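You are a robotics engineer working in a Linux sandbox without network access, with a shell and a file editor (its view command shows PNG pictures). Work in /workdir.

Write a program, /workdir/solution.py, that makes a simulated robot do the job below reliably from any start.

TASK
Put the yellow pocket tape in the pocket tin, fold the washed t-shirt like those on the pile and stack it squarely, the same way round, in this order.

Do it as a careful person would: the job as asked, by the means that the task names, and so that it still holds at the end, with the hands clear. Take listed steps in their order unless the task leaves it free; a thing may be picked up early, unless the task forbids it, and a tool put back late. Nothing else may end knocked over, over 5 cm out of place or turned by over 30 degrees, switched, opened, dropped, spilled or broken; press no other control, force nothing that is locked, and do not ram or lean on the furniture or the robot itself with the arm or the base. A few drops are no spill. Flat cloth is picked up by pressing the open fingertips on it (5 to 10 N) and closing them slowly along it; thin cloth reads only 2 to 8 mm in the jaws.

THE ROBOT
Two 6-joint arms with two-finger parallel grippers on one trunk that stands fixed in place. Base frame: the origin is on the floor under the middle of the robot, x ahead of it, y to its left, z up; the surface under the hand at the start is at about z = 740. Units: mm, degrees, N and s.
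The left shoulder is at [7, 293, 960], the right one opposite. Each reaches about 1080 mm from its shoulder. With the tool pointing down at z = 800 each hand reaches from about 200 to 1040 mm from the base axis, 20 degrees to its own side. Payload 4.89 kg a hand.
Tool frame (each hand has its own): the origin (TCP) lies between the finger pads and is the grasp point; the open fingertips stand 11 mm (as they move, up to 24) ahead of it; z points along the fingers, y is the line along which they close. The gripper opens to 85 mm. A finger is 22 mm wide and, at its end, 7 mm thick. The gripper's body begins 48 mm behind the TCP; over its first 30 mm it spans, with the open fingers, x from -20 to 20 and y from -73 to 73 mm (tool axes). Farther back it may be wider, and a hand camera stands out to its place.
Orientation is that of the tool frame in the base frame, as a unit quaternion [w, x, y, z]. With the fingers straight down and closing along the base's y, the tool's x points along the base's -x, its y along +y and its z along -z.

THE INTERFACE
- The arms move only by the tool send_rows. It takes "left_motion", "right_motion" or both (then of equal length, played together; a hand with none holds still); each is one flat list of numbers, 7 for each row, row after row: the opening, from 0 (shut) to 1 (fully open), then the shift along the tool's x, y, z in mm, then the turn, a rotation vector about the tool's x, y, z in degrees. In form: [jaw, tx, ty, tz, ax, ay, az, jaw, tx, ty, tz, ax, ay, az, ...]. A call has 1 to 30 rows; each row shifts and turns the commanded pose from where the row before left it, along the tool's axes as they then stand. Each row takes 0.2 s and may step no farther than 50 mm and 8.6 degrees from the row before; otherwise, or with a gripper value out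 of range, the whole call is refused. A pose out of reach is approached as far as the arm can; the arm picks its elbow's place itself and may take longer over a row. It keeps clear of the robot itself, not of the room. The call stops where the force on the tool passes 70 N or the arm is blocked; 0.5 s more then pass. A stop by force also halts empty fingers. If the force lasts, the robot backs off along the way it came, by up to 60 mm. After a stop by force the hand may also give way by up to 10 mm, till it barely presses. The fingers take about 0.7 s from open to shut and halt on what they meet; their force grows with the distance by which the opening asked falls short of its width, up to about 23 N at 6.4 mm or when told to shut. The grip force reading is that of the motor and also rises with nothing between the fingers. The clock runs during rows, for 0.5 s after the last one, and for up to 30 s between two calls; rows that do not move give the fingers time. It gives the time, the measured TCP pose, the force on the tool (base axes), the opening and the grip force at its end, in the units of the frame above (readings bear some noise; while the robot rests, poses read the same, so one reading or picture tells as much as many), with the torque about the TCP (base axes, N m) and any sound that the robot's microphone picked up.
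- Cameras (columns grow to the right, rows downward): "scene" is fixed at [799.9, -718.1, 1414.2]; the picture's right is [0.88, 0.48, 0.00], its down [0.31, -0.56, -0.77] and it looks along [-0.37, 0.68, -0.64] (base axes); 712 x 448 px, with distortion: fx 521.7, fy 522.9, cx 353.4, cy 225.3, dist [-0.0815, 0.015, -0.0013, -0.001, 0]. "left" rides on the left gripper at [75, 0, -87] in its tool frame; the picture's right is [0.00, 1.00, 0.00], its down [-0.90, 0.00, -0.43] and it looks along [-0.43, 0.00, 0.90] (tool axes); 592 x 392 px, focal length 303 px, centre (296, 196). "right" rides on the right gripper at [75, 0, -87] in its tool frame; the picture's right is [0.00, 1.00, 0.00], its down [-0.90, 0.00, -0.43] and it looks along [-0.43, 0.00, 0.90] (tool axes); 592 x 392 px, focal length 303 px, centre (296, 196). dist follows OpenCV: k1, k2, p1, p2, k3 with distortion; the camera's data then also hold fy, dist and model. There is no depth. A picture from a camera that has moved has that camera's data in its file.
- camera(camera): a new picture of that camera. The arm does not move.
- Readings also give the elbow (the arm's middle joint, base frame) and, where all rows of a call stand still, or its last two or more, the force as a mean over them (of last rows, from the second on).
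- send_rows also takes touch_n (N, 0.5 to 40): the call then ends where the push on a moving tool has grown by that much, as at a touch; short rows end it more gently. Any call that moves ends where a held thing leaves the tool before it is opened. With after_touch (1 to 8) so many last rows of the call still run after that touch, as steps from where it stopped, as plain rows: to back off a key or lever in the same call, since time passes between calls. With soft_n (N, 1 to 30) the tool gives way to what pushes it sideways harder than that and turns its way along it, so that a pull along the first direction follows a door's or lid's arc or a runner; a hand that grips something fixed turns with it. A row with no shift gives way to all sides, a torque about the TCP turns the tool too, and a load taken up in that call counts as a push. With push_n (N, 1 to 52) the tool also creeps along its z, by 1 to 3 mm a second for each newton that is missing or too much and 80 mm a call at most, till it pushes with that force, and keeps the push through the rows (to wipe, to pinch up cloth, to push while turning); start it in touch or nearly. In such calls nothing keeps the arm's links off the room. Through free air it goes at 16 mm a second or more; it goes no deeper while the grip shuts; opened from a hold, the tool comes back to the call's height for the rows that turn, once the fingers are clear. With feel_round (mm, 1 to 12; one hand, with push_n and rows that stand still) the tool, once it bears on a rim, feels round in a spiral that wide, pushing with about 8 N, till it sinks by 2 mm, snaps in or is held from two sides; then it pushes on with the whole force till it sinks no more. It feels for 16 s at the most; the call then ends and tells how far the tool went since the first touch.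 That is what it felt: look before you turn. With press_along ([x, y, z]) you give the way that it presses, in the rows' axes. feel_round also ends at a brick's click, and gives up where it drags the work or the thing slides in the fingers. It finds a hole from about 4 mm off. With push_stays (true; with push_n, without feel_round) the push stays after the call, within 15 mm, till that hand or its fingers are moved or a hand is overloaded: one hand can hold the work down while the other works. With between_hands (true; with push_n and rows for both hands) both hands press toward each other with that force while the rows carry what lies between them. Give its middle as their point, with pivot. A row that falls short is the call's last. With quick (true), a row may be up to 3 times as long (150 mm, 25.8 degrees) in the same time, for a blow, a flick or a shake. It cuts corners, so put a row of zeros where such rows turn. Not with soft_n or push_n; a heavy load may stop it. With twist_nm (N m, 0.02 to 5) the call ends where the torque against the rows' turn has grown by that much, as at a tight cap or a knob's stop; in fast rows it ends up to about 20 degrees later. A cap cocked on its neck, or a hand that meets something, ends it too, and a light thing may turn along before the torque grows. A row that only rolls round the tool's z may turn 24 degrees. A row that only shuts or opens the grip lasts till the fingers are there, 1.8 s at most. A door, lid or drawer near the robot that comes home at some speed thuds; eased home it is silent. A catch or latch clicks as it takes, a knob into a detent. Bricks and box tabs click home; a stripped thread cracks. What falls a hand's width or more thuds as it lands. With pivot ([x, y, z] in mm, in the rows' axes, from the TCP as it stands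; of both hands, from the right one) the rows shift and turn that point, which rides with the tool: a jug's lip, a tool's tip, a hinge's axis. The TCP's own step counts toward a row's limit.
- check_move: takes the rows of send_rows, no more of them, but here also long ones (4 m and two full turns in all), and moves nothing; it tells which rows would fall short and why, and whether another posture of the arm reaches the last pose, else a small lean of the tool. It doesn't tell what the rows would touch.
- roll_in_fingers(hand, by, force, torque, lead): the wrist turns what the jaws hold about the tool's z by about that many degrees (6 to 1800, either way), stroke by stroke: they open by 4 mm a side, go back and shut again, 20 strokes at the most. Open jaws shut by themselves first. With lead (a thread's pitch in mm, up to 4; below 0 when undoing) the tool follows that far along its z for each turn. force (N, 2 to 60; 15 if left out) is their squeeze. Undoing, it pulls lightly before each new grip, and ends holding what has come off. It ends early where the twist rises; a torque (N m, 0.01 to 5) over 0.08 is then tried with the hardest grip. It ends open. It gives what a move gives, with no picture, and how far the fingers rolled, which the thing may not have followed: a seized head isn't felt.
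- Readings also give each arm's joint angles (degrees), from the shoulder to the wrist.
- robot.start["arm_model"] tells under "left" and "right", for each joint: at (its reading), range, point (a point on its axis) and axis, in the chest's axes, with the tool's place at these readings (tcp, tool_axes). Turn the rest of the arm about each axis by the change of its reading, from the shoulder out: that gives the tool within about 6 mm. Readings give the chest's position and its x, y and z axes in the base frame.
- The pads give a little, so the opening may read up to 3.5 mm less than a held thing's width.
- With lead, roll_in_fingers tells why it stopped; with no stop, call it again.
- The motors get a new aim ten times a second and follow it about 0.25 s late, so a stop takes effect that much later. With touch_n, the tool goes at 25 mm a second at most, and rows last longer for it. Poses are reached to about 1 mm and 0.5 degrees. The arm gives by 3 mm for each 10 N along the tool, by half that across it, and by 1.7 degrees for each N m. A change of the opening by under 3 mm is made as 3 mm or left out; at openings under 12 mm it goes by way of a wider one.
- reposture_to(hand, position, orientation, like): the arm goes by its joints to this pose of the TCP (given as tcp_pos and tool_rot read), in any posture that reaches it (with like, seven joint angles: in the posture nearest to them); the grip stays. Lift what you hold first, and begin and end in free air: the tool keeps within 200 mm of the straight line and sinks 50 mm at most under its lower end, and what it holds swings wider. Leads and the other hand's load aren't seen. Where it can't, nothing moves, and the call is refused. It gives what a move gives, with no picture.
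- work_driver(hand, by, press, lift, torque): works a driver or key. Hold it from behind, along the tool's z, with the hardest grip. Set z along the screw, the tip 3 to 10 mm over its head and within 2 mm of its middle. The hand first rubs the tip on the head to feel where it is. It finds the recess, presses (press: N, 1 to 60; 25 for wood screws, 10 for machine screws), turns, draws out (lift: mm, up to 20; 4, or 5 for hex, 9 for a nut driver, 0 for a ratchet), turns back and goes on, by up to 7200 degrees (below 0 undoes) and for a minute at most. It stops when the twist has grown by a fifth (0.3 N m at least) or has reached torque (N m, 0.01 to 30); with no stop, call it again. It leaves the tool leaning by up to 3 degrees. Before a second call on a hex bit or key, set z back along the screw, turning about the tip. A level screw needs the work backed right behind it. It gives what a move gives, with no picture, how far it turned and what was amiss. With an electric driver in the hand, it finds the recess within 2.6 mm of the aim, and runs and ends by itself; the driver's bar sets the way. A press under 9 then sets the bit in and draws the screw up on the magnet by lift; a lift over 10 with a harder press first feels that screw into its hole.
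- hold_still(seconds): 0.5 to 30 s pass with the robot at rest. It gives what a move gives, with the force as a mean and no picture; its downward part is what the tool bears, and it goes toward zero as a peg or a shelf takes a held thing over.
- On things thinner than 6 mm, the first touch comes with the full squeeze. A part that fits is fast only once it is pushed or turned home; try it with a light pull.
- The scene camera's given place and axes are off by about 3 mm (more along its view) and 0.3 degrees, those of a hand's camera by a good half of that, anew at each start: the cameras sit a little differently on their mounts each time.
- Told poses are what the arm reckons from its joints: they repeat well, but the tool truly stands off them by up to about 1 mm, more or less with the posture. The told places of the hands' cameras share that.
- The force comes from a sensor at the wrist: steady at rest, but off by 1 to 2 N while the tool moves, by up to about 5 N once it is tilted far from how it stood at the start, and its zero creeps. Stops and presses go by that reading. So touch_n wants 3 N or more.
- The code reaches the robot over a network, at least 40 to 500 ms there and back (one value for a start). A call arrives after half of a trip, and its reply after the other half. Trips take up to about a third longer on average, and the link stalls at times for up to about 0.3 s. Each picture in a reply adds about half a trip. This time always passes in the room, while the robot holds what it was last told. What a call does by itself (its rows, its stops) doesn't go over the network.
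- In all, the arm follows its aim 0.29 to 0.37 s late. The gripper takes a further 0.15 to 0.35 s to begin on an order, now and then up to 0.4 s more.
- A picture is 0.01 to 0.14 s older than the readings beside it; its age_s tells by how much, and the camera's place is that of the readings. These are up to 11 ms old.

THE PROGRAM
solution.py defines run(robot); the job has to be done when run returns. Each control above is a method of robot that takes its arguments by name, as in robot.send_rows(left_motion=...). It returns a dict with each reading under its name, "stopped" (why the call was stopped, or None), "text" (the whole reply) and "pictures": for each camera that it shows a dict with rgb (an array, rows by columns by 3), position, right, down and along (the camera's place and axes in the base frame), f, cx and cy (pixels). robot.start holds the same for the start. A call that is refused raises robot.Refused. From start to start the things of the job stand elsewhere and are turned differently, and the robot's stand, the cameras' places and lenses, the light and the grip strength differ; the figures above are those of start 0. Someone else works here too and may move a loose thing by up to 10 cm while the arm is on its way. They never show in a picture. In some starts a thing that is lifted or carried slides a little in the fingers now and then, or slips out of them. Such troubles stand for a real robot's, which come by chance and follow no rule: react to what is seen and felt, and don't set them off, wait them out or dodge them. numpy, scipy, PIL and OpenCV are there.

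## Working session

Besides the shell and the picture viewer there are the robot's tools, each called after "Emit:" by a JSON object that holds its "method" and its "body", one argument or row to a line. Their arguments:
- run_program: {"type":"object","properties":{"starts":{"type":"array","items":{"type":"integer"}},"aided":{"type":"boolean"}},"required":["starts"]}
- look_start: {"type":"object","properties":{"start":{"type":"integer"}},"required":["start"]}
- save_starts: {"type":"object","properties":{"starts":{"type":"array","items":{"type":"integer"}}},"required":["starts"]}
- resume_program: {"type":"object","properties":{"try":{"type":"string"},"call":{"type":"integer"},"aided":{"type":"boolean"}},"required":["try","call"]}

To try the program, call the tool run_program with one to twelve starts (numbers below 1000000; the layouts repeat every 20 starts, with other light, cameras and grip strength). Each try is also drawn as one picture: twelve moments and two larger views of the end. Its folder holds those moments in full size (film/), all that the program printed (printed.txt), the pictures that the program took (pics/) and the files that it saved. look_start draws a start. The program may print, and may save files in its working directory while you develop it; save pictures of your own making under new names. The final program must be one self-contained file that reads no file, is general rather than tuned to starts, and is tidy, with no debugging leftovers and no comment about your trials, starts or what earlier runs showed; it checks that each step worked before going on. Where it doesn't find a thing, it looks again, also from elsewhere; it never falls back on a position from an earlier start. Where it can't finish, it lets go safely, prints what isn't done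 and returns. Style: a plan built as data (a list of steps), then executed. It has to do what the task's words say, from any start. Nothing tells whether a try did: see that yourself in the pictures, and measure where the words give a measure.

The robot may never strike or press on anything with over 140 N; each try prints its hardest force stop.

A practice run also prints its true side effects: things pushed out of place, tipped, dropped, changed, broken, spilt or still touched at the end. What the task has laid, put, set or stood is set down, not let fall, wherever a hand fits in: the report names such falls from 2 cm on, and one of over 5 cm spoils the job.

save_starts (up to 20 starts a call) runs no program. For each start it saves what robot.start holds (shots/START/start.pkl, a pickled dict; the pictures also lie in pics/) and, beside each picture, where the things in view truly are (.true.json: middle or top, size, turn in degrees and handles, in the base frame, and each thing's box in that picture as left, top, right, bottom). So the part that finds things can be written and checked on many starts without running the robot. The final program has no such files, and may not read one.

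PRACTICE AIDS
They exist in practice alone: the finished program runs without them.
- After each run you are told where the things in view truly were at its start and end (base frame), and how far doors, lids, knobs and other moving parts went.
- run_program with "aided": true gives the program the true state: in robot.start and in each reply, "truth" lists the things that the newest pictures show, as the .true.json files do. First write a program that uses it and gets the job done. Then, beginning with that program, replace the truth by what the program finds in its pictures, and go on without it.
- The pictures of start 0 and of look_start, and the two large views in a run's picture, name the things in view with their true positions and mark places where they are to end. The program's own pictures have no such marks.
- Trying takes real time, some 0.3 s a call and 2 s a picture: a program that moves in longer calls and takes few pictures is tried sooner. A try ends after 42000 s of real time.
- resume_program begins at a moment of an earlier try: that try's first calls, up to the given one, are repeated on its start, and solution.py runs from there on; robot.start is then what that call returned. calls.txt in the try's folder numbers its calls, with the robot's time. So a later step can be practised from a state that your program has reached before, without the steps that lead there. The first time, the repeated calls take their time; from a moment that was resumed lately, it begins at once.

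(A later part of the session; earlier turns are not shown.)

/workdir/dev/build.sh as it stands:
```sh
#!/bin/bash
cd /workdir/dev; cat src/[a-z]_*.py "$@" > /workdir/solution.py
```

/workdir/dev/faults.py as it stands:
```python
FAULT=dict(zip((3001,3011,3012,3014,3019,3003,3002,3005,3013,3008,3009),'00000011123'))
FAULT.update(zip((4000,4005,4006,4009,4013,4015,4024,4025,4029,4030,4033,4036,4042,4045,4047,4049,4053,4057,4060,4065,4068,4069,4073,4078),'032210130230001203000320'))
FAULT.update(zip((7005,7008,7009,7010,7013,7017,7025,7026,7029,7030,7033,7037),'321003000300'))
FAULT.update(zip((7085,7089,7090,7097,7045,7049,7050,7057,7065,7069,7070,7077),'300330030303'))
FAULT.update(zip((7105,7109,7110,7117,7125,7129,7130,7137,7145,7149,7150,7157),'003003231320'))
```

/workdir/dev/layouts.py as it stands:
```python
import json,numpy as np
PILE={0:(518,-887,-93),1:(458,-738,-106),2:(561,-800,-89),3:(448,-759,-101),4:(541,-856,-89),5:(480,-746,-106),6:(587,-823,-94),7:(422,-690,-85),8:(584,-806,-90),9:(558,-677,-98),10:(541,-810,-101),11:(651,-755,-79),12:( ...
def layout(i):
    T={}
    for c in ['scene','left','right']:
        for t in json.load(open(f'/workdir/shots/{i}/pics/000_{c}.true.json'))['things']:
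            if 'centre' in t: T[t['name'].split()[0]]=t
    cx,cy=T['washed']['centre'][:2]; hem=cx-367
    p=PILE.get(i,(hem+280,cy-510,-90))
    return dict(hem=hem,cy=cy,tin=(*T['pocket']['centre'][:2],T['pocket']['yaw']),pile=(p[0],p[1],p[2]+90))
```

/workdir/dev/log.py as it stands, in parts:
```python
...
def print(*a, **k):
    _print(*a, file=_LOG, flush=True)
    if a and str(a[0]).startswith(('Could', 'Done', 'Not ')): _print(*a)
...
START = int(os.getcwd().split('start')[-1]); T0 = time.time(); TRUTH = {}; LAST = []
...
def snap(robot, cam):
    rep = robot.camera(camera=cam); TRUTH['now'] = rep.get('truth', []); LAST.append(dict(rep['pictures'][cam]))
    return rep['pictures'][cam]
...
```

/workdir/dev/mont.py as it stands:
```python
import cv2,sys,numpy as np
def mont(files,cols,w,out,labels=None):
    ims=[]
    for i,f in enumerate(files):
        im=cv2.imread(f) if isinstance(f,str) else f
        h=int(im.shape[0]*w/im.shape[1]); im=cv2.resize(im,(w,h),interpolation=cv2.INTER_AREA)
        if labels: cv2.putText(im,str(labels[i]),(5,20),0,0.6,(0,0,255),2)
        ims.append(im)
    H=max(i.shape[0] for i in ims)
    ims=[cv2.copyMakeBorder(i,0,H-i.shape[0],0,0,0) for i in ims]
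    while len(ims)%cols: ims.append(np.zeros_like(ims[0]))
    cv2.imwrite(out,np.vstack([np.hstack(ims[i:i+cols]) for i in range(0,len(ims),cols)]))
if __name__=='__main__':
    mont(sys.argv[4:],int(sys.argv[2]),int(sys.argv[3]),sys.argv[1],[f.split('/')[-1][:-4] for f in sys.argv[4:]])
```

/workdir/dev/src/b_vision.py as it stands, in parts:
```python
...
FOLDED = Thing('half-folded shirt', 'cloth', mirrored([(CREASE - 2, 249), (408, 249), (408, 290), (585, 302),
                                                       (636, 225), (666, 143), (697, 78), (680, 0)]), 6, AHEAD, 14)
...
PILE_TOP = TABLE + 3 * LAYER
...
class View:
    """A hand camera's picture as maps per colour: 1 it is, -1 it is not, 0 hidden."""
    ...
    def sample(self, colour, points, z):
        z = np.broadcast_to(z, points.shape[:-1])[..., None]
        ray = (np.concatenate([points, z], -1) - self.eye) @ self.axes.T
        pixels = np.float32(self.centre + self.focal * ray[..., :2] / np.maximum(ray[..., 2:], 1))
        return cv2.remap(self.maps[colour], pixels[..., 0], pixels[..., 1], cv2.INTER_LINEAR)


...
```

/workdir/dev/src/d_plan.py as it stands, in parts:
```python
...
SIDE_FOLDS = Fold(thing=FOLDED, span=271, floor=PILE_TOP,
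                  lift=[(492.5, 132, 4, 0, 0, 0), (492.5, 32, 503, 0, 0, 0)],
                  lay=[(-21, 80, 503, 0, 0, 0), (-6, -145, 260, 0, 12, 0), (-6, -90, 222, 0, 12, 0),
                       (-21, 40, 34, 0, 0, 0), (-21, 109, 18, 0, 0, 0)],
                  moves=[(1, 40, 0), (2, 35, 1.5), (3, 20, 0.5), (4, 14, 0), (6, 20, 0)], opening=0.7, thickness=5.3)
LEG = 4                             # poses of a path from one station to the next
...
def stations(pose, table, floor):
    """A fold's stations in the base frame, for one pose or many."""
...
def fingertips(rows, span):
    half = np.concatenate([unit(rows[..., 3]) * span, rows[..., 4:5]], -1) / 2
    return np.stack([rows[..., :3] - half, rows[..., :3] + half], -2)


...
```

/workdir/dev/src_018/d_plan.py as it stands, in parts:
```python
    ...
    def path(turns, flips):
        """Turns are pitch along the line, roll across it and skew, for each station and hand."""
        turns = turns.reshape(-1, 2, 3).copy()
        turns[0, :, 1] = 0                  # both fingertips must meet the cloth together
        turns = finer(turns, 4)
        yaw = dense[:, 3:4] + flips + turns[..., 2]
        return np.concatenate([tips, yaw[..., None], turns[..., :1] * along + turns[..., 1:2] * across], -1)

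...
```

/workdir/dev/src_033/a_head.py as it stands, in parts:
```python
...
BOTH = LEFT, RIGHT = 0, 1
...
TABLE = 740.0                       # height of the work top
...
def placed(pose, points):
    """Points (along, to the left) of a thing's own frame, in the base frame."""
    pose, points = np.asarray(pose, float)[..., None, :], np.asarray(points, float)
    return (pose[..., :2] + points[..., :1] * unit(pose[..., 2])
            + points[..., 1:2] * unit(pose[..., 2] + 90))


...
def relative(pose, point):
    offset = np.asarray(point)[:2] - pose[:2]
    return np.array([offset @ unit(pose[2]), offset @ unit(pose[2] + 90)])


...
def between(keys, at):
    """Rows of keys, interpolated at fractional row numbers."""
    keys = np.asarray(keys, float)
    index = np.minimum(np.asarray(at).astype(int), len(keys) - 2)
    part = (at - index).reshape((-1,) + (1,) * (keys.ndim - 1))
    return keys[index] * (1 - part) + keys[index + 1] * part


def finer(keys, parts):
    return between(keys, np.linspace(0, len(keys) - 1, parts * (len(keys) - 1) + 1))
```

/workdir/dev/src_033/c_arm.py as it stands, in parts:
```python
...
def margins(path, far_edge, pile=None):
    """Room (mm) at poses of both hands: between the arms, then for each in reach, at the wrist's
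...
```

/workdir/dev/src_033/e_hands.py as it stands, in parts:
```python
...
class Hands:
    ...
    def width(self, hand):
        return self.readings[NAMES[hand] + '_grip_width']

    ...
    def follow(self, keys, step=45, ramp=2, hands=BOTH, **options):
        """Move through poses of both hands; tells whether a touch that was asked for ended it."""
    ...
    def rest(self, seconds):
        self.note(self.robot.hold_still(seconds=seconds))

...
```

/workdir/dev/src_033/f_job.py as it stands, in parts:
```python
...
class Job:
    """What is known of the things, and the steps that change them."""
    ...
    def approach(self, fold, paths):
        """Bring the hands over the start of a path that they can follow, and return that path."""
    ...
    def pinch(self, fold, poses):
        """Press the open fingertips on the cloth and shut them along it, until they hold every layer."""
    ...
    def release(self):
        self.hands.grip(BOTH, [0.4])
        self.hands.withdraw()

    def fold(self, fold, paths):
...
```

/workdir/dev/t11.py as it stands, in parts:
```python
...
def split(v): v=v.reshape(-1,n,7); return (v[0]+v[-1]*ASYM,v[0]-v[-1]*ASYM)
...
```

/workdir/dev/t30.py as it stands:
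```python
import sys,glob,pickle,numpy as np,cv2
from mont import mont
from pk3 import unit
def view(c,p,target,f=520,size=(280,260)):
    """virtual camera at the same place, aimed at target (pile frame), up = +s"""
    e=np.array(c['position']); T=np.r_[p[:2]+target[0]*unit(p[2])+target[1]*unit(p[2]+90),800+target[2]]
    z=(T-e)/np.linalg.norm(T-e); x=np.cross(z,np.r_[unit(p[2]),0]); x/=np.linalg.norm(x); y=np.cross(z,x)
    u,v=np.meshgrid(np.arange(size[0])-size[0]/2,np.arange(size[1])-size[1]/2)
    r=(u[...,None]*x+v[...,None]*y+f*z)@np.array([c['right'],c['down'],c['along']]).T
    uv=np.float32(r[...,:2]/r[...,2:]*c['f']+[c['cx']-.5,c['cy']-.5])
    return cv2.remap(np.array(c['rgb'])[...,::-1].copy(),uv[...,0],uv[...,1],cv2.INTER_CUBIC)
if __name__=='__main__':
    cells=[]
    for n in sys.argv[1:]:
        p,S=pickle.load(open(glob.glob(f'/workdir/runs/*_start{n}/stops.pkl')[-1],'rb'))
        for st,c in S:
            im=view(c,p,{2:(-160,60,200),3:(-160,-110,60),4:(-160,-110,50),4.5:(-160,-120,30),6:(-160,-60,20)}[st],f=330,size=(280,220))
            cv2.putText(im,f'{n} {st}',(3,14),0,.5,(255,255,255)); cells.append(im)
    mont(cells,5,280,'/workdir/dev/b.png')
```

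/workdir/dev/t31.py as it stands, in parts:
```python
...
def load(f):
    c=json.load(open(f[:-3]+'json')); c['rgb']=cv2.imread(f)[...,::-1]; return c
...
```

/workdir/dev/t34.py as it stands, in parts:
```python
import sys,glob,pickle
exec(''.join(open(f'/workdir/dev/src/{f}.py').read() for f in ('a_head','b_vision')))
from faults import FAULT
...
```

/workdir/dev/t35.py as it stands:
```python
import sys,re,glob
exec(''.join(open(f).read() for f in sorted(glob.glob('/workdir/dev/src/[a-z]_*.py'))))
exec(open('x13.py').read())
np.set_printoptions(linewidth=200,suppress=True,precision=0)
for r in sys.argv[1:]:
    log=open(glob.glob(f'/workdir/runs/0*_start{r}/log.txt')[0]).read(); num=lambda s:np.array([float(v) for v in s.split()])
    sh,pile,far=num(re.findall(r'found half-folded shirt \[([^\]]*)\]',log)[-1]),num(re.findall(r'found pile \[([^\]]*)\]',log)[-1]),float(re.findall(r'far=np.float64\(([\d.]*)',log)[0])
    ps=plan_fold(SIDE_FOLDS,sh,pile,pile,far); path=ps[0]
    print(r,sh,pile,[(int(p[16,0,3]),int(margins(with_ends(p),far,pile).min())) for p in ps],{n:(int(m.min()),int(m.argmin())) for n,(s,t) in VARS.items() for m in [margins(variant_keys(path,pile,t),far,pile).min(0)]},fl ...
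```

View /workdir/dev/b.png

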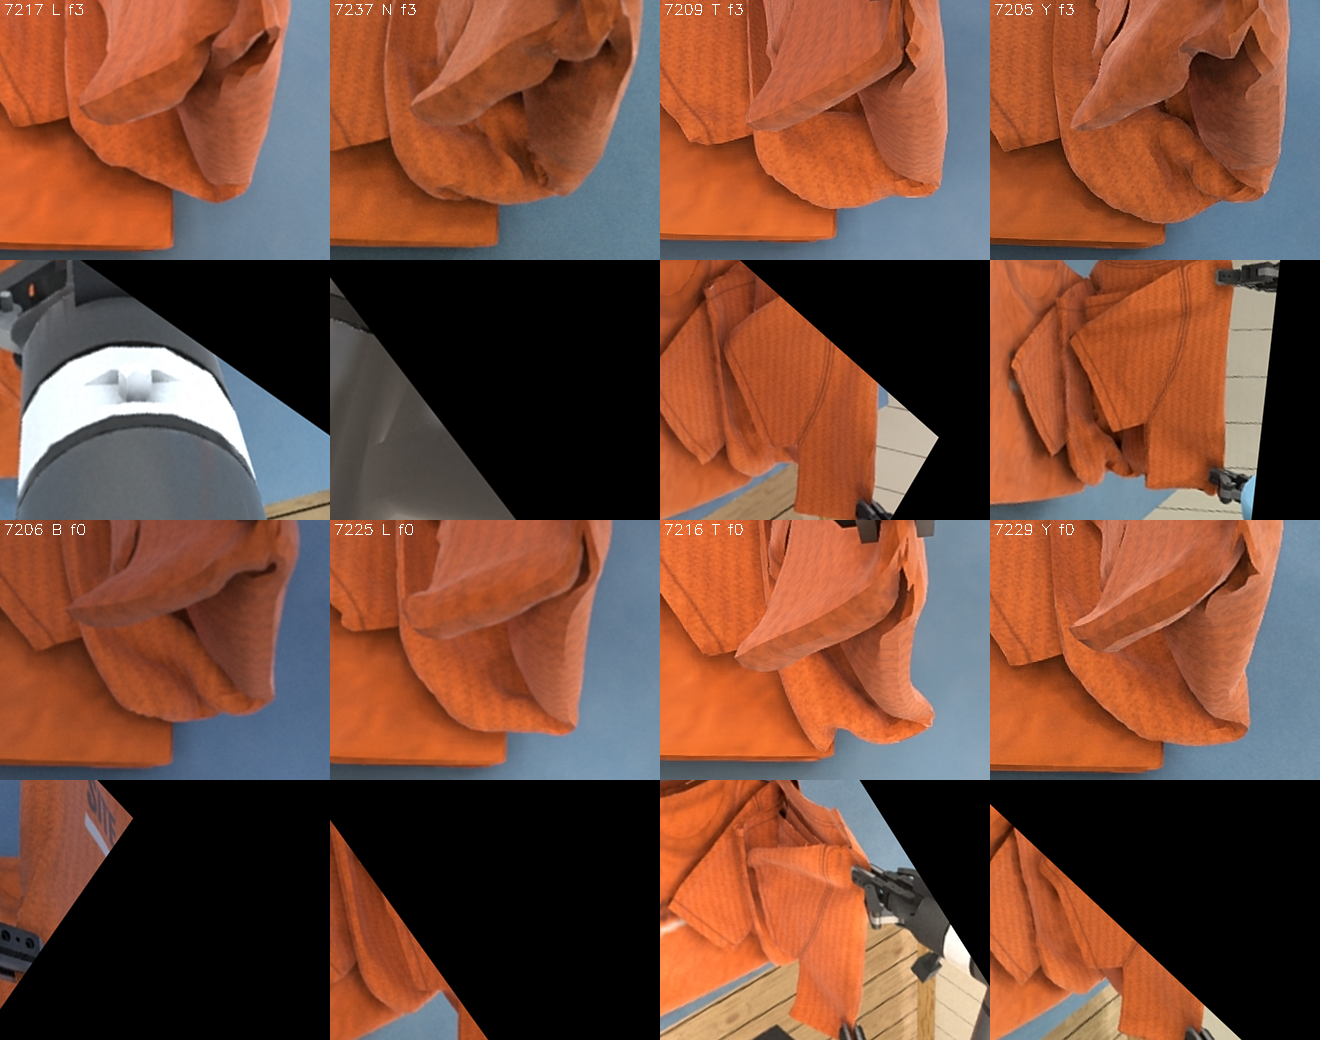

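```bash
cd /workdir/dev; export OMP_NUM_THREADS=1
cat >> faults.py <<'E'
FAULT.update({7217:3,7237:3,7209:3,7205:3,7213:0,7206:0,7225:0,7216:0,7229:0,7208:1,7212:0,7210:0})
FAULT={k:int(v) for k,v in FAULT.items()}
E
cat > t38.py <<'E'
import glob,re,numpy as np,collections
from faults import FAULT
num=lambda s:np.array([float(v) for v in s.split()])
unit=lambda a:np.array([np.cos(np.radians(a)),np.sin(np.radians(a))])
R=[]
for n,f in FAULT.items():
    fs=[x for x in sorted(glob.glob(f'/workdir/runs/0[23]*_start{n}/log.txt')) if not re.search('/0(2[789]|3[04])_',x)]
    log=open(fs[-1]).read()
    sh=num(re.findall(r'found half-folded shirt \[([^\]]*)\]',log)[-1]); i=log.rfind('found half-folded'); pile=num(re.findall(r'found pile \[([^\]]*)\]',log[:i])[-1])
    L=[l for l in log[i:].split('\n') if re.match(r' *[\d.]+ \( *\d+\) (_?fold<|grip<pinch)',l)]
    P=[(re.search(r'\) (\S*)',l).group(1),[(num(a),num(b),float(w)) for a,b,w in re.findall(r'\| \[([^\]]*)\] F\[([^\]]*)\] w([\d.]*)',l)]) for l in L]
    g=[k for k,p in enumerate(P) if p[0].startswith('grip')]; pin=P[g[-1]][1]; lift=P[g[-1]+1][1]; hang=P[g[-1]+2][1]
    rel=lambda h,a:(h[0][4:]@unit(a),h[0][4:]@unit(a+90))
    span=lambda p:np.linalg.norm(p[0][0][:3]-p[1][0][:3])
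    R.append([n%20,n,f,sh[2],pile[2],pile[0],len(g),pin[0][2],hang[0][2],hang[1][2],rel(pin[0],sh[2])[0],rel(pin[1],sh[2])[0],*rel(hang[0],pile[2]),rel(hang[1],pile[2])[0],span(hang)-span(pin)])
R=np.array(sorted(R)); np.save('feat.npy',R)
names='L n f shH pileH pileX pinches wL0 wL wR pitchL0 pitchR0 pitchL rollL pitchR dspan'.split()
print(names)
for L in range(20):
    r=R[R[:,0]==L]
    if len(r): print(L,len(r),''.join(str(int(v)) for v in r[:,2]).ljust(16),np.round(r[:,3:].mean(0),1).tolist())
y=R[:,2]>=2
far=np.isin(R[:,0],(5,9,17,10,13,6,8))
for k in range(3,len(names)): print(names[k],'all %.2f far %.2f'%(np.corrcoef(R[:,k],y)[0,1],np.corrcoef(R[far,k],y[far])[0,1]))
E
python t38.py 2>&1 | tail -45
```

```text
['L', 'n', 'f', 'shH', 'pileH', 'pileX', 'pinches', 'wL0', 'wL', 'wR', 'pitchL0', 'pitchR0', 'pitchL', 'rollL', 'pitchR', 'dspan']
0 2 00               [23.1, -3.3, 368.3, 1.0, 7.9, 7.4, 7.2, 11.9, -0.9, -18.3, -38.1, -4.3, 1.9]
1 1 0                [-80.1, -15.9, 472.2, 1.0, 6.8, 6.0, 7.6, 0.0, 1.2, 11.8, -26.8, 8.1, -1.9]
2 2 10               [-96.7, 1.5, 466.2, 1.0, 8.4, 7.6, 6.9, 0.4, -0.1, 3.3, -28.1, 5.4, 1.2]
3 1 0                [-7.5, -10.2, 437.6, 1.0, 8.8, 8.4, 6.6, 4.1, 19.1, 11.7, -25.3, 8.9, -5.9]
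4 1 1                [14.9, 1.5, 412.5, 1.0, 8.4, 8.0, 7.6, -3.2, 1.0, 7.2, -31.2, 20.0, 0.1]
5 15 133003030300130  [-89.1, -13.8, 539.0, 1.0, 7.4, 6.9, 7.0, 2.1, 0.2, 12.0, -30.6, 6.3, 0.9]
6 3 200              [-93.3, -3.2, 547.8, 1.0, 7.6, 6.7, 7.1, 0.6, 0.0, 6.9, -34.0, 7.6, 0.4]
7 1 1                [-79.4, 6.1, 414.0, 1.0, 7.6, 7.1, 8.0, -5.1, -2.0, 3.1, -27.5, 7.1, -1.0]
8 4 2021             [-99.9, 2.6, 546.1, 1.2, 7.9, 7.3, 6.9, 0.0, -18.6, 6.4, -30.1, 8.2, 2.5]
9 15 320231003003330  [-91.5, -7.5, 555.2, 1.1, 7.3, 6.3, 7.0, 1.9, 0.7, 10.0, -31.8, 7.3, 1.8]
10 10 2030003220       [-90.4, -9.7, 559.3, 1.1, 7.8, 7.1, 7.2, 2.7, 0.6, 11.5, -28.5, 6.4, 0.7]
11 1 0                [-88.3, 12.4, 491.4, 1.0, 8.0, 7.6, 6.4, 2.0, -3.0, -3.3, -29.0, 10.5, 0.0]
12 2 00               [8.0, 3.8, 399.2, 1.0, 8.4, 7.8, 6.6, 3.5, 9.6, -4.5, -30.8, 4.5, 0.2]
13 8 11302000         [-88.3, -2.3, 512.9, 1.0, 7.7, 7.0, 7.2, 0.4, 0.1, 3.5, -31.4, 5.6, 0.4]
14 1 0                [-104.3, 6.4, 453.5, 1.0, 6.8, 6.5, 6.8, 1.0, -1.2, 5.9, -27.8, 8.9, -0.4]
15 1 0                [-80.5, 8.9, 458.5, 1.0, 6.0, 5.6, 7.6, 1.0, -1.0, -0.4, -28.3, 4.8, 1.5]
16 2 00               [-84.3, -4.4, 554.0, 1.0, 8.2, 7.8, 7.2, 0.0, -0.5, 11.2, -28.2, 7.7, 2.4]
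17 11 33033303033      [-87.6, -12.7, 594.2, 1.1, 7.4, 6.9, 7.0, 3.2, 0.4, 16.6, -32.5, 8.6, 1.3]
18 1 0                [-88.3, 1.1, 524.8, 1.0, 7.1, 6.8, 6.5, 1.0, 0.0, 6.4, -33.1, 6.9, -0.1]
19 1 0                [8.1, 23.1, 405.2, 1.0, 6.8, 6.5, 6.0, 4.0, 10.0, -8.5, -30.1, 10.9, 0.3]
shH all -0.26 far -0.11
pileH all -0.29 far -0.11
pileX all 0.37 far 0.16
pinches all 0.05 far 0.01
wL0 all -0.19 far -0.17
wL all -0.21 far -0.15
wR all 0.01 far -0.01
pitchL0 all 0.03 far 0.04
pitchR0 all -0.09 far 0.01
pitchL all 0.38 far 0.32
rollL all -0.10 far -0.05
pitchR all 0.24 far 0.43
dspan all -0.00 far -0.11
```

```bash
cd /workdir/dev; python - <<'E'
import numpy as np
R=np.load('feat.npy'); np.set_printoptions(linewidth=200,suppress=True,precision=0)
rel=R[:,12]-R[:,10]; relR=R[:,14]-R[:,11]
for name,v in (('pitchL abs',R[:,12]),('pitchL rel',rel),('pitchR abs',R[:,14]),('pitchR rel',relR),('wL',R[:,8]*10)):
    o=np.argsort(v); print(name); print('  '+' '.join('%.0f:%d'%(v[i],R[i,2]) for i in o))
for n in (7145,7149,7150,7157): print(R[R[:,1]==n][0])
E
```

```text
pitchL abs
  -20:0 -19:0 -17:0 -8:0 -3:0 -0:0 1:0 2:2 2:0 2:1 2:1 3:2 3:0 3:1 3:1 4:0 4:0 4:1 5:1 5:0 5:3 6:0 6:0 6:0 6:3 7:0 7:0 7:0 7:1 7:2 7:0 7:0 8:3 8:0 9:2 9:0 9:3 9:3 9:0 10:2 10:3 10:0 10:0 10:0 10:3 11:0 11:0 11:0 11:3 11:3 11:1 12:3 12:0 12:0 12:3 12:0 12:2 12:0 12:0 13:0 13:1 13:3 13:0 14:3 14:3 14:0 14:0 14:2 14:0 15:0 15:3 15:3 16:2 16:3 17:3 17:3 17:3 18:3 19:0 20:0 20:3 21:2 21:3
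pitchL rel
  -33:0 -28:0 -21:0 -12:0 -11:1 -9:3 -7:2 -5:0 -2:0 -1:0 1:0 1:1 2:2 2:0 2:1 3:2 3:0 3:0 3:1 4:0 4:0 4:1 5:0 5:0 5:1 5:0 5:3 6:0 6:0 6:0 6:0 6:3 7:0 7:3 7:0 7:2 8:0 8:2 8:3 8:1 8:3 8:0 9:3 9:0 9:0 9:0 10:0 10:0 10:2 10:3 10:0 10:3 10:3 10:1 11:3 11:0 11:2 11:0 12:3 12:1 12:0 12:0 12:3 12:0 12:0 13:0 13:3 13:0 13:0 13:2 13:0 14:3 14:3 15:0 15:3 15:3 16:3 16:3 16:3 18:0 18:3 20:2 20:3
pitchR abs
  -5:0 -4:0 -3:0 3:0 3:0 3:1 4:0 4:1 4:0 5:0 5:3 5:0 5:0 5:1 5:0 5:2 5:3 5:0 5:0 5:3 5:0 5:0 5:0 6:1 6:3 6:2 6:0 6:0 6:0 6:0 6:1 6:2 6:3 6:0 6:0 7:0 7:3 7:0 7:1 7:3 7:0 7:0 7:3 7:0 7:3 7:1 7:3 7:0 7:1 7:3 7:0 8:3 8:2 8:3 8:2 8:3 8:0 8:3 8:0 8:3 8:0 8:0 9:0 9:0 9:0 9:0 9:2 9:3 9:3 9:0 9:3 10:3 10:2 10:0 10:3 11:2 11:0 11:3 11:0 11:2 12:0 12:3 20:1
pitchR rel
  -13:0 -10:0 -4:0 -3:0 1:0 3:0 3:0 3:0 3:0 3:1 4:0 4:1 4:3 5:0 5:3 5:3 5:0 5:1 5:0 5:2 5:0 5:3 5:0 5:0 5:0 6:0 6:1 6:1 6:0 6:2 6:2 6:0 6:0 6:0 6:1 6:3 6:3 6:0 6:0 6:3 6:0 7:0 7:3 7:2 7:3 7:3 7:0 7:3 7:0 7:0 7:0 7:0 7:3 7:3 7:3 7:0 7:3 7:0 8:0 8:2 8:3 8:0 8:0 8:3 8:3 8:0 8:0 9:1 9:2 9:0 9:3 10:2 10:3 10:0 10:3 11:3 11:3 14:0 19:1 23:0 26:1 27:2 31:2
wL
  40:3 48:0 49:3 51:2 52:3 52:3 56:0 59:3 59:3 59:1 60:0 60:0 61:1 63:0 64:0 64:0 64:0 64:0 64:3 65:3 65:1 65:3 65:3 65:2 65:0 65:0 66:3 67:0 67:0 67:2 67:3 67:0 68:0 68:3 68:2 68:3 68:0 69:1 69:0 71:0 71:2 71:0 71:0 71:0 71:3 71:1 71:3 72:0 72:2 72:3 72:2 72:1 72:3 72:2 72:1 73:0 73:2 74:0 75:0 75:0 75:0 75:0 75:0 76:0 76:0 76:0 76:0 76:0 76:3 76:0 77:1 77:0 79:3 79:0 79:0 80:0 80:0 80:1 81:0 82:3 84:3 84:0 84:3
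[   5. 7145.    1.  -88.  -14.  533.    1.    7.    6.    7.   22.    0.   11.  -29.    6.    3.]
[   9. 7149.    3.  -96.   -6.  571.    1.    8.    7.    6.   22.    1.   14.  -31.    8.    7.]
[  10. 7150.    2. -104.  -10.  557.    1.    8.    7.    6.   23.    1.   16.  -26.    8.    2.]
[  17. 7157.    0.  -81.  -13.  590.    1.    7.    6.    6.   22.    2.   20.  -29.   10.    4.]
```

```bash
cd /workdir/dev; export OMP_NUM_THREADS=1
cat > t39.py <<'E'
import sys,glob,pickle,numpy as np,cv2
from mont import mont
from t30 import view
from pk3 import unit
from faults import FAULT
cells=[]
for f in sorted(glob.glob('/workdir/runs/03[23]*/stops.pkl'),key=lambda f:FAULT[int(f.split('start')[-1][:4])]):
    n=int(f.split('start')[-1][:4]); p,S=pickle.load(open(f,'rb')); c=dict(S[::-1])[2]
    a=view(c,p,(-130,50,200),f=400,size=(200,230)); cv2.putText(a,f"{n} f{FAULT[n]}",(3,224),0,.5,(255,255,255)); cells.append(a)
mont(cells,8,200,'b.png')
E
python t39.py
```

```text
(no output)
```

View /workdir/dev/b.png

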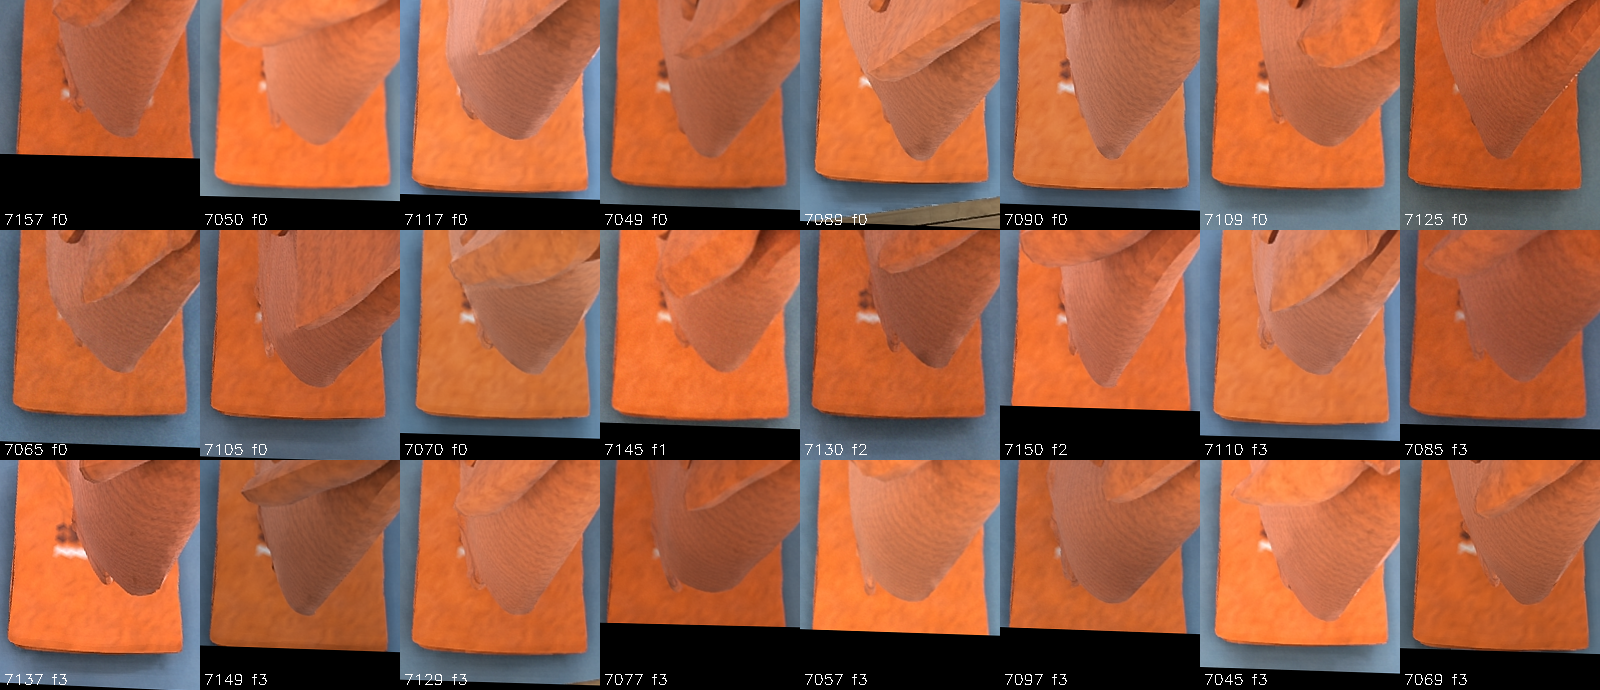

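```bash
cd /workdir/dev; export OMP_NUM_THREADS=1
cat > t40.py <<'E'
import sys,glob,pickle,numpy as np,cv2
from mont import mont
from t30 import view
from faults import FAULT
cells=[]
for f in sorted(glob.glob('/workdir/runs/03[23]*/stops.pkl'),key=lambda f:FAULT[int(f.split('start')[-1][:4])]):
    n=int(f.split('start')[-1][:4]); p,S=pickle.load(open(f,'rb')); c=dict(S[::-1])[4.5]
    a=view(c,p,(-135,-115,25),f=380,size=(200,200)); cv2.putText(a,f"{n} f{FAULT[n]}",(3,194),0,.5,(255,255,255)); cells.append(a)
mont(cells,8,200,'b.png')
E
python t40.py
cat > t41.py <<'E'
import sys,glob,re,json,pickle
exec(''.join(open(f'/workdir/dev/src/{f}.py').read() for f in ('a_head','b_vision')))
from faults import FAULT
from PIL import Image
num=lambda s:np.array([float(v) for v in s.split()])
np.set_printoptions(linewidth=200,suppress=True,precision=0)
out=[]
for n,f in FAULT.items():
    d=[x for x in sorted(glob.glob(f'/workdir/runs/0[23]*_start{n}')) if not re.search('/0(2[789]|3[04])_',x)][-1]; log=open(d+'/log.txt').read()
    sh=num(re.findall(r'found half-folded shirt \[([^\]]*)\]',log)[-1]); i=log.rfind('found half-folded')
    pin=[num(a) for a in re.findall(r'\| \[([^\]]*)\] F',[l for l in log[i:].split('\n') if 'grip<pinch' in l][-1])]; pl=relative(sh,pin[0]); pr=relative(sh,pin[1])
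    c=placed(sh,[(500,0)])[0]; best=None
    for j in sorted(glob.glob(d+'/pics/*_[lr]*.json')):
        J=json.load(open(j)); e=np.array(J['position']); al=np.array(J['along'])
        if int(j.split('/')[-1][:3])>40 and 1200<e[2]<1320 and np.linalg.norm(e[:2]-c)<150: best=j,J
    if not best: continue
    j,J=best; J['rgb']=np.array(Image.open(j[:-4]+'png').convert('RGB')); v=View(J)
    def edge(p0,dirn):
        L=np.array(p0)+np.arange(80)[:,None,None]*np.array(dirn)+np.arange(-6,7,3)[None,:,None]*np.array(dirn[::-1]); return (v.sample('cloth',placed(sh,L),TABLE+10)>0).mean(1).sum()
    cr=[370-edge((370,t),(-1,0)) for t in (220,132,0,-143,-220)]
    out.append([n%20,n,f,pl[0]-cr[1],cr[3]-cr[1],cr[4]-cr[0],cr[2]-(cr[1]+cr[3])/2,640+edge((640,0),(1,0))-cr[2],210+edge((365,210),(0,1))-pl[1],210+edge((365,-210),(0,-1))+pl[1]])
R=np.array(sorted(out)); names='L n f inset skew143 skew220 bow length short long'.split(); print(names)
for L in range(20):
    r=R[R[:,0]==L]
    if len(r): print(L,''.join(str(int(v)) for v in r[:,2]).ljust(16),r[:,3:].mean(0),r[:,3:].std(0))
y=R[:,2]>=2; far=np.isin(R[:,0],(5,9,17,10,13,6,8))
for k in range(3,len(names)): print(names[k],'all %.2f far %.2f'%(np.corrcoef(R[:,k],y)[0,1],np.corrcoef(R[far,k],y[far])[0,1]))
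np.save('feat2.npy',R)
E
python t41.py
```

```text
['L', 'n', 'f', 'inset', 'skew143', 'skew220', 'bow', 'length', 'short', 'long']
0 00               [  0. -35. -34. -22. 348.  77. 382.] [0. 0. 0. 1. 1. 0. 2.]
1 0                [ 32.   1.   0.  -1. 345. 109. 378.] [0. 0. 0. 0. 0. 0. 0.]
2 10               [ 30.   0.   2.  -3. 344. 107. 391.] [ 0.  0.  4.  0.  0. 10. 10.]
3 0                [ 35.  -4.  -6.  -0. 344. 114. 378.] [0. 0. 0. 0. 0. 0. 0.]
4 1                [  0. -34. -34. -20. 347.  73. 383.] [0. 0. 0. 0. 0. 0. 0.]
5 133003030300130  [ 31.   0.   1.  -2. 349. 110. 379.] [4. 1. 1. 1. 6. 6. 5.]
6 200              [ 31.  -1.   1.  -2. 348. 112. 380.] [1. 1. 1. 1. 4. 1. 2.]
7 1                [ 32.  -1.  -2.   0. 345.  97. 393.] [0. 0. 0. 0. 0. 0. 0.]
8 21               [ 40.  -4.  21.   1. 360. 113. 361.] [ 5.  1. 25.  4.  7.  1. 18.]
9 320231003003330  [ 31.  -0.   1.  -1. 347. 112. 381.] [4. 1. 2. 1. 5. 5. 5.]
10 2030003220       [ 30.   0.   0.  -2. 349. 111. 379.] [5. 1. 1. 1. 5. 3. 3.]
11 0                [ 31.  -1.   0.  -3. 346. 113. 381.] [0. 0. 0. 0. 0. 0. 0.]
12 00               [ 14. -22. -23. -13. 352.  97. 377.] [22. 20. 22. 10.  5. 18.  1.]
13 11302000         [ 32.   0.   0.  -2. 347. 108. 381.] [1. 1. 1. 1. 6. 6. 5.]
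14 0                [ 32.   1.   1.  -3. 348. 112. 379.] [0. 0. 0. 0. 0. 0. 0.]
15 0                [ 32.   0.   1.  -1. 344. 108. 377.] [0. 0. 0. 0. 0. 0. 0.]
16 00               [ 31.  -1.   1.  -2. 354. 108. 381.] [2. 1. 0. 1. 6. 0. 5.]
17 33033303033      [ 31.  -1.   0.  -4. 351. 110. 379.] [5. 1. 2. 3. 6. 4. 6.]
18 0                [ 33.   2.   1.  -3. 348. 112. 386.] [0. 0. 0. 0. 0. 0. 0.]
19 0                [ 36.  -3.  -5.   0. 343. 116. 376.] [0. 0. 0. 0. 0. 0. 0.]
inset all 0.07 far -0.16
skew143 all 0.18 far 0.00
skew220 all 0.13 far -0.09
bow all 0.13 far -0.08
length all -0.12 far -0.19
short all 0.13 far -0.07
long all 0.06 far 0.15
```

View /workdir/dev/b.png

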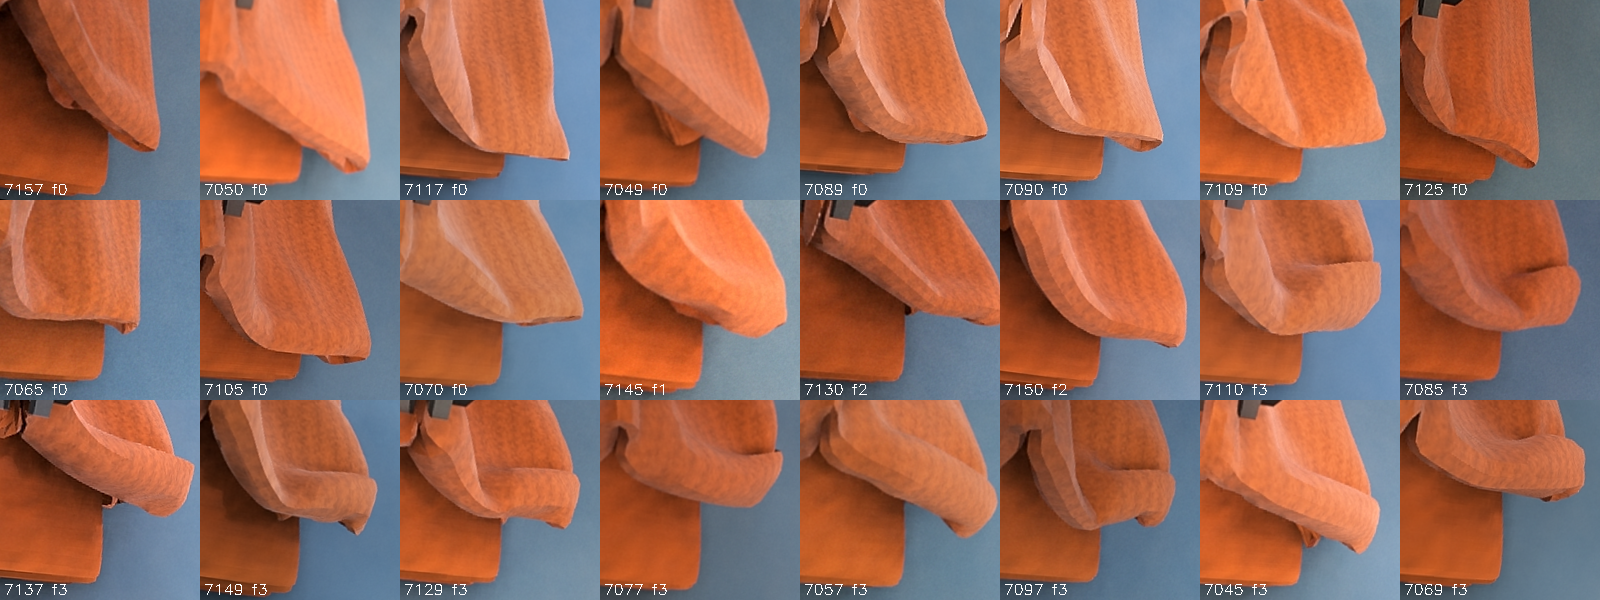

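```bash
cd /workdir/dev; export OMP_NUM_THREADS=1
cat > x14.py <<'E'

# ======================= EXPERIMENT: several lays per start, seen halfway back
HANG, TURN, AFTER = SIDE_FOLDS.lay[:3]; LOOK = (-13.5, -25, 128, 0, 6, 0)
def _add(rows, *d): return [tuple(np.add(r, d)) for r in rows]
VARS = dict(
    B=dict(),
    K=dict(skew=-25),
    P=dict(pitch=-22),
    Z=dict(lay=[HANG, *_add([TURN, AFTER, LOOK], 0, -10, 0, -14, 0, 0)]),
    J=dict(skew=25),
    A=dict(lay=[HANG, TURN, (-6, -85, 245, 0, 12, 0), (-13.5, -10, 180, 0, 6, 0)]),
    W=dict(span=10),
    R=dict(lay=[HANG, *_add([TURN, AFTER, LOOK], -12, 0, 0, 0, -36, 0)]),
)
def variant_keys(path, pile, lay=(HANG, TURN, AFTER, LOOK), skew=0, pitch=0, span=0):
    rows = finer(stations(pile, lay, PILE_TOP), 4)
    keys = between(path, LEG * finer([2, 3, 4, 4.5], 4))
    keys[..., :3] = fingertips(rows, SIDE_FOLDS.span + span); keys[..., 3] += (rows[:, 3] - pile[2])[:, None]
    keys[:, LEFT, 3] += skew; keys[:, LEFT, 4:] += pitch * unit(pile[2])
    for _ in range(30):
        m = margins(keys, 2000, pile); keys[m[:, 1] < 6, LEFT, 4:] += unit(pile[2] - 90)
        keys[m[:, 0] < 6, RIGHT, 4:] += 0.7 * unit(pile[2] + 90); keys[m[:, 7] < 6, RIGHT, 4:] += unit(pile[2])
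    return keys
_fold0 = Job.fold
def _fold(self, fold, paths):
    if fold.thing is not FOLDED: return _fold0(self, fold, paths)
    global LABEL
    h = self.hands; path = self.approach(fold, paths); self.pinch(fold, path[0])
    h.follow(path[1:LEG + 1], step=40, ramp=5); h.follow(path[LEG + 1:2 * LEG + 1], step=35, ramp=5)
    names = list(VARS); k = (START // 20 * 3 + START % 20) % len(names); names = names[k:] + names[:k]
    trials = []
    for name in names:
        keys = variant_keys(path, self.pile, **VARS[name])
        room = margins(keys, h.far_edge, self.pile).min(); print('   VARIANT', name, 'room', room)
        if room < -6: name = 'b'; keys = variant_keys(path, self.pile)
        try:
            h.follow(keys[:1], step=40, ramp=4); h.rest(0.6); snap(h.robot, 'left'); hang = LAST[-1]
            h.follow(keys[1:5], step=25, ramp=4); h.follow(keys[5:], step=20, ramp=3)
        except Trouble as e: print('   variant failed', e); name += '!'
        snap(h.robot, 'left'); trials.append(dict(name=name, hang=hang, left=LAST[-1], w=h.width(LEFT)))
        pickle.dump((self.pile, trials), open('trials.pkl', 'wb'))
        if min(map(h.width, BOTH)) < 1: break
    LABEL = name; _print(' '.join(t['name'] for t in trials))
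    h.follow(path[5 * LEG:], step=20, ramp=4); self.release()
    h.follow(path[path[:, :, 2].min(1) > fold.floor + 130][-1:])
Job.fold = _fold
E
sed -e 's/x13.py/x14.py/' -e 's/for n,(s,t) in VARS.items() for m in \[margins(variant_keys(path,pile,t)/for n,t in VARS.items() for m in [margins(variant_keys(path,pile,**t)/' t35.py > t42.py
(python t42.py 7025 7029 > o0.txt &) ; python t42.py 7037 7030 > o1.txt; sleep 3; cat o0.txt o1.txt
./build.sh log.py x14.py; python mockfull.py 7217 2>&1 | tail -8
python -c "
print([(n,(n//20*3+n%20)%8) for n in (7245,7265,7285,7249,7269,7289,7257,7277,7297,7250,7270,7290,7305,7309,7317,7310)])"
```

```text
7025 [554. 466. -88.] [ 532. -446.  -14.] [(-13, 21), (-13, 18), (-13, 19)] {'B': (21, 0), 'K': (21, 0), 'P': (6, 1), 'Z': (19, 0), 'J': (21, 0), 'A': (21, 1), 'W': (14, 0), 'R': (13, 0)}
7029 [638. 421. -96.] [ 572. -438.   -8.] [(-7, 20), (-7, 21), (-7, 19)] {'B': (24, 0), 'K': (24, 0), 'P': (6, 1), 'Z': (21, 0), 'J': (24, 0), 'A': (21, 0), 'W': (14, 0), 'R': (12, 0)}
7037 [553. 419. -88.] [ 591. -458.  -13.] [(-12, 22), (-12, 22), (-12, 18)] {'B': (22, 0), 'K': (22, 0), 'P': (6, 1), 'Z': (24, 1), 'J': (22, 0), 'A': (20, 0), 'W': (14, 0), 'R': (11, 0)}
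7030 [546. 486. -88.] [ 562. -422.   -9.] [(-9, 23), (-9, 10), (-9, 22)] {'B': (23, 0), 'K': (23, 0), 'P': (6, 1), 'Z': (20, 0), 'J': (23, 0), 'A': (17, 0), 'W': (15, 0), 'R': (14, 0)}
   call 79 follow _follow [ 428.1  230.2  496.3  668.   221.5  351.3 -139.6  435.2  195.   406.9  798.6]
   call 80 follow _follow [ 428.1  230.2  496.3  668.   221.5  351.3 -133.3  435.2  195.   399.4  788.5]
   call 81 follow _follow [ 428.4  230.2  496.3  668.   221.5  351.3 -119.3  433.3  202.8  376.7  765.8]
   call 82 follow _follow [429.4 230.2 496.3 668.  221.5 351.3 -99.1 430.7 223.6 346.3 735.4]
   call 83 follow _follow [429.5 230.2 496.3 668.  221.5 351.3 -96.4 431.7 226.4 357.6 746.7]
   call 84 follow _follow [408.9 230.2 496.3 668.  221.5 351.3 -83.7 367.7 237.7 249.6 379.3]
Done.
layout 7217 time 274 calls 85 cpu 13
[(7245, 3), (7265, 6), (7285, 1), (7249, 7), (7269, 2), (7289, 5), (7257, 7), (7277, 2), (7297, 5), (7250, 0), (7270, 3), (7290, 6), (7305, 4), (7309, 0), (7317, 0), (7310, 1)]
```

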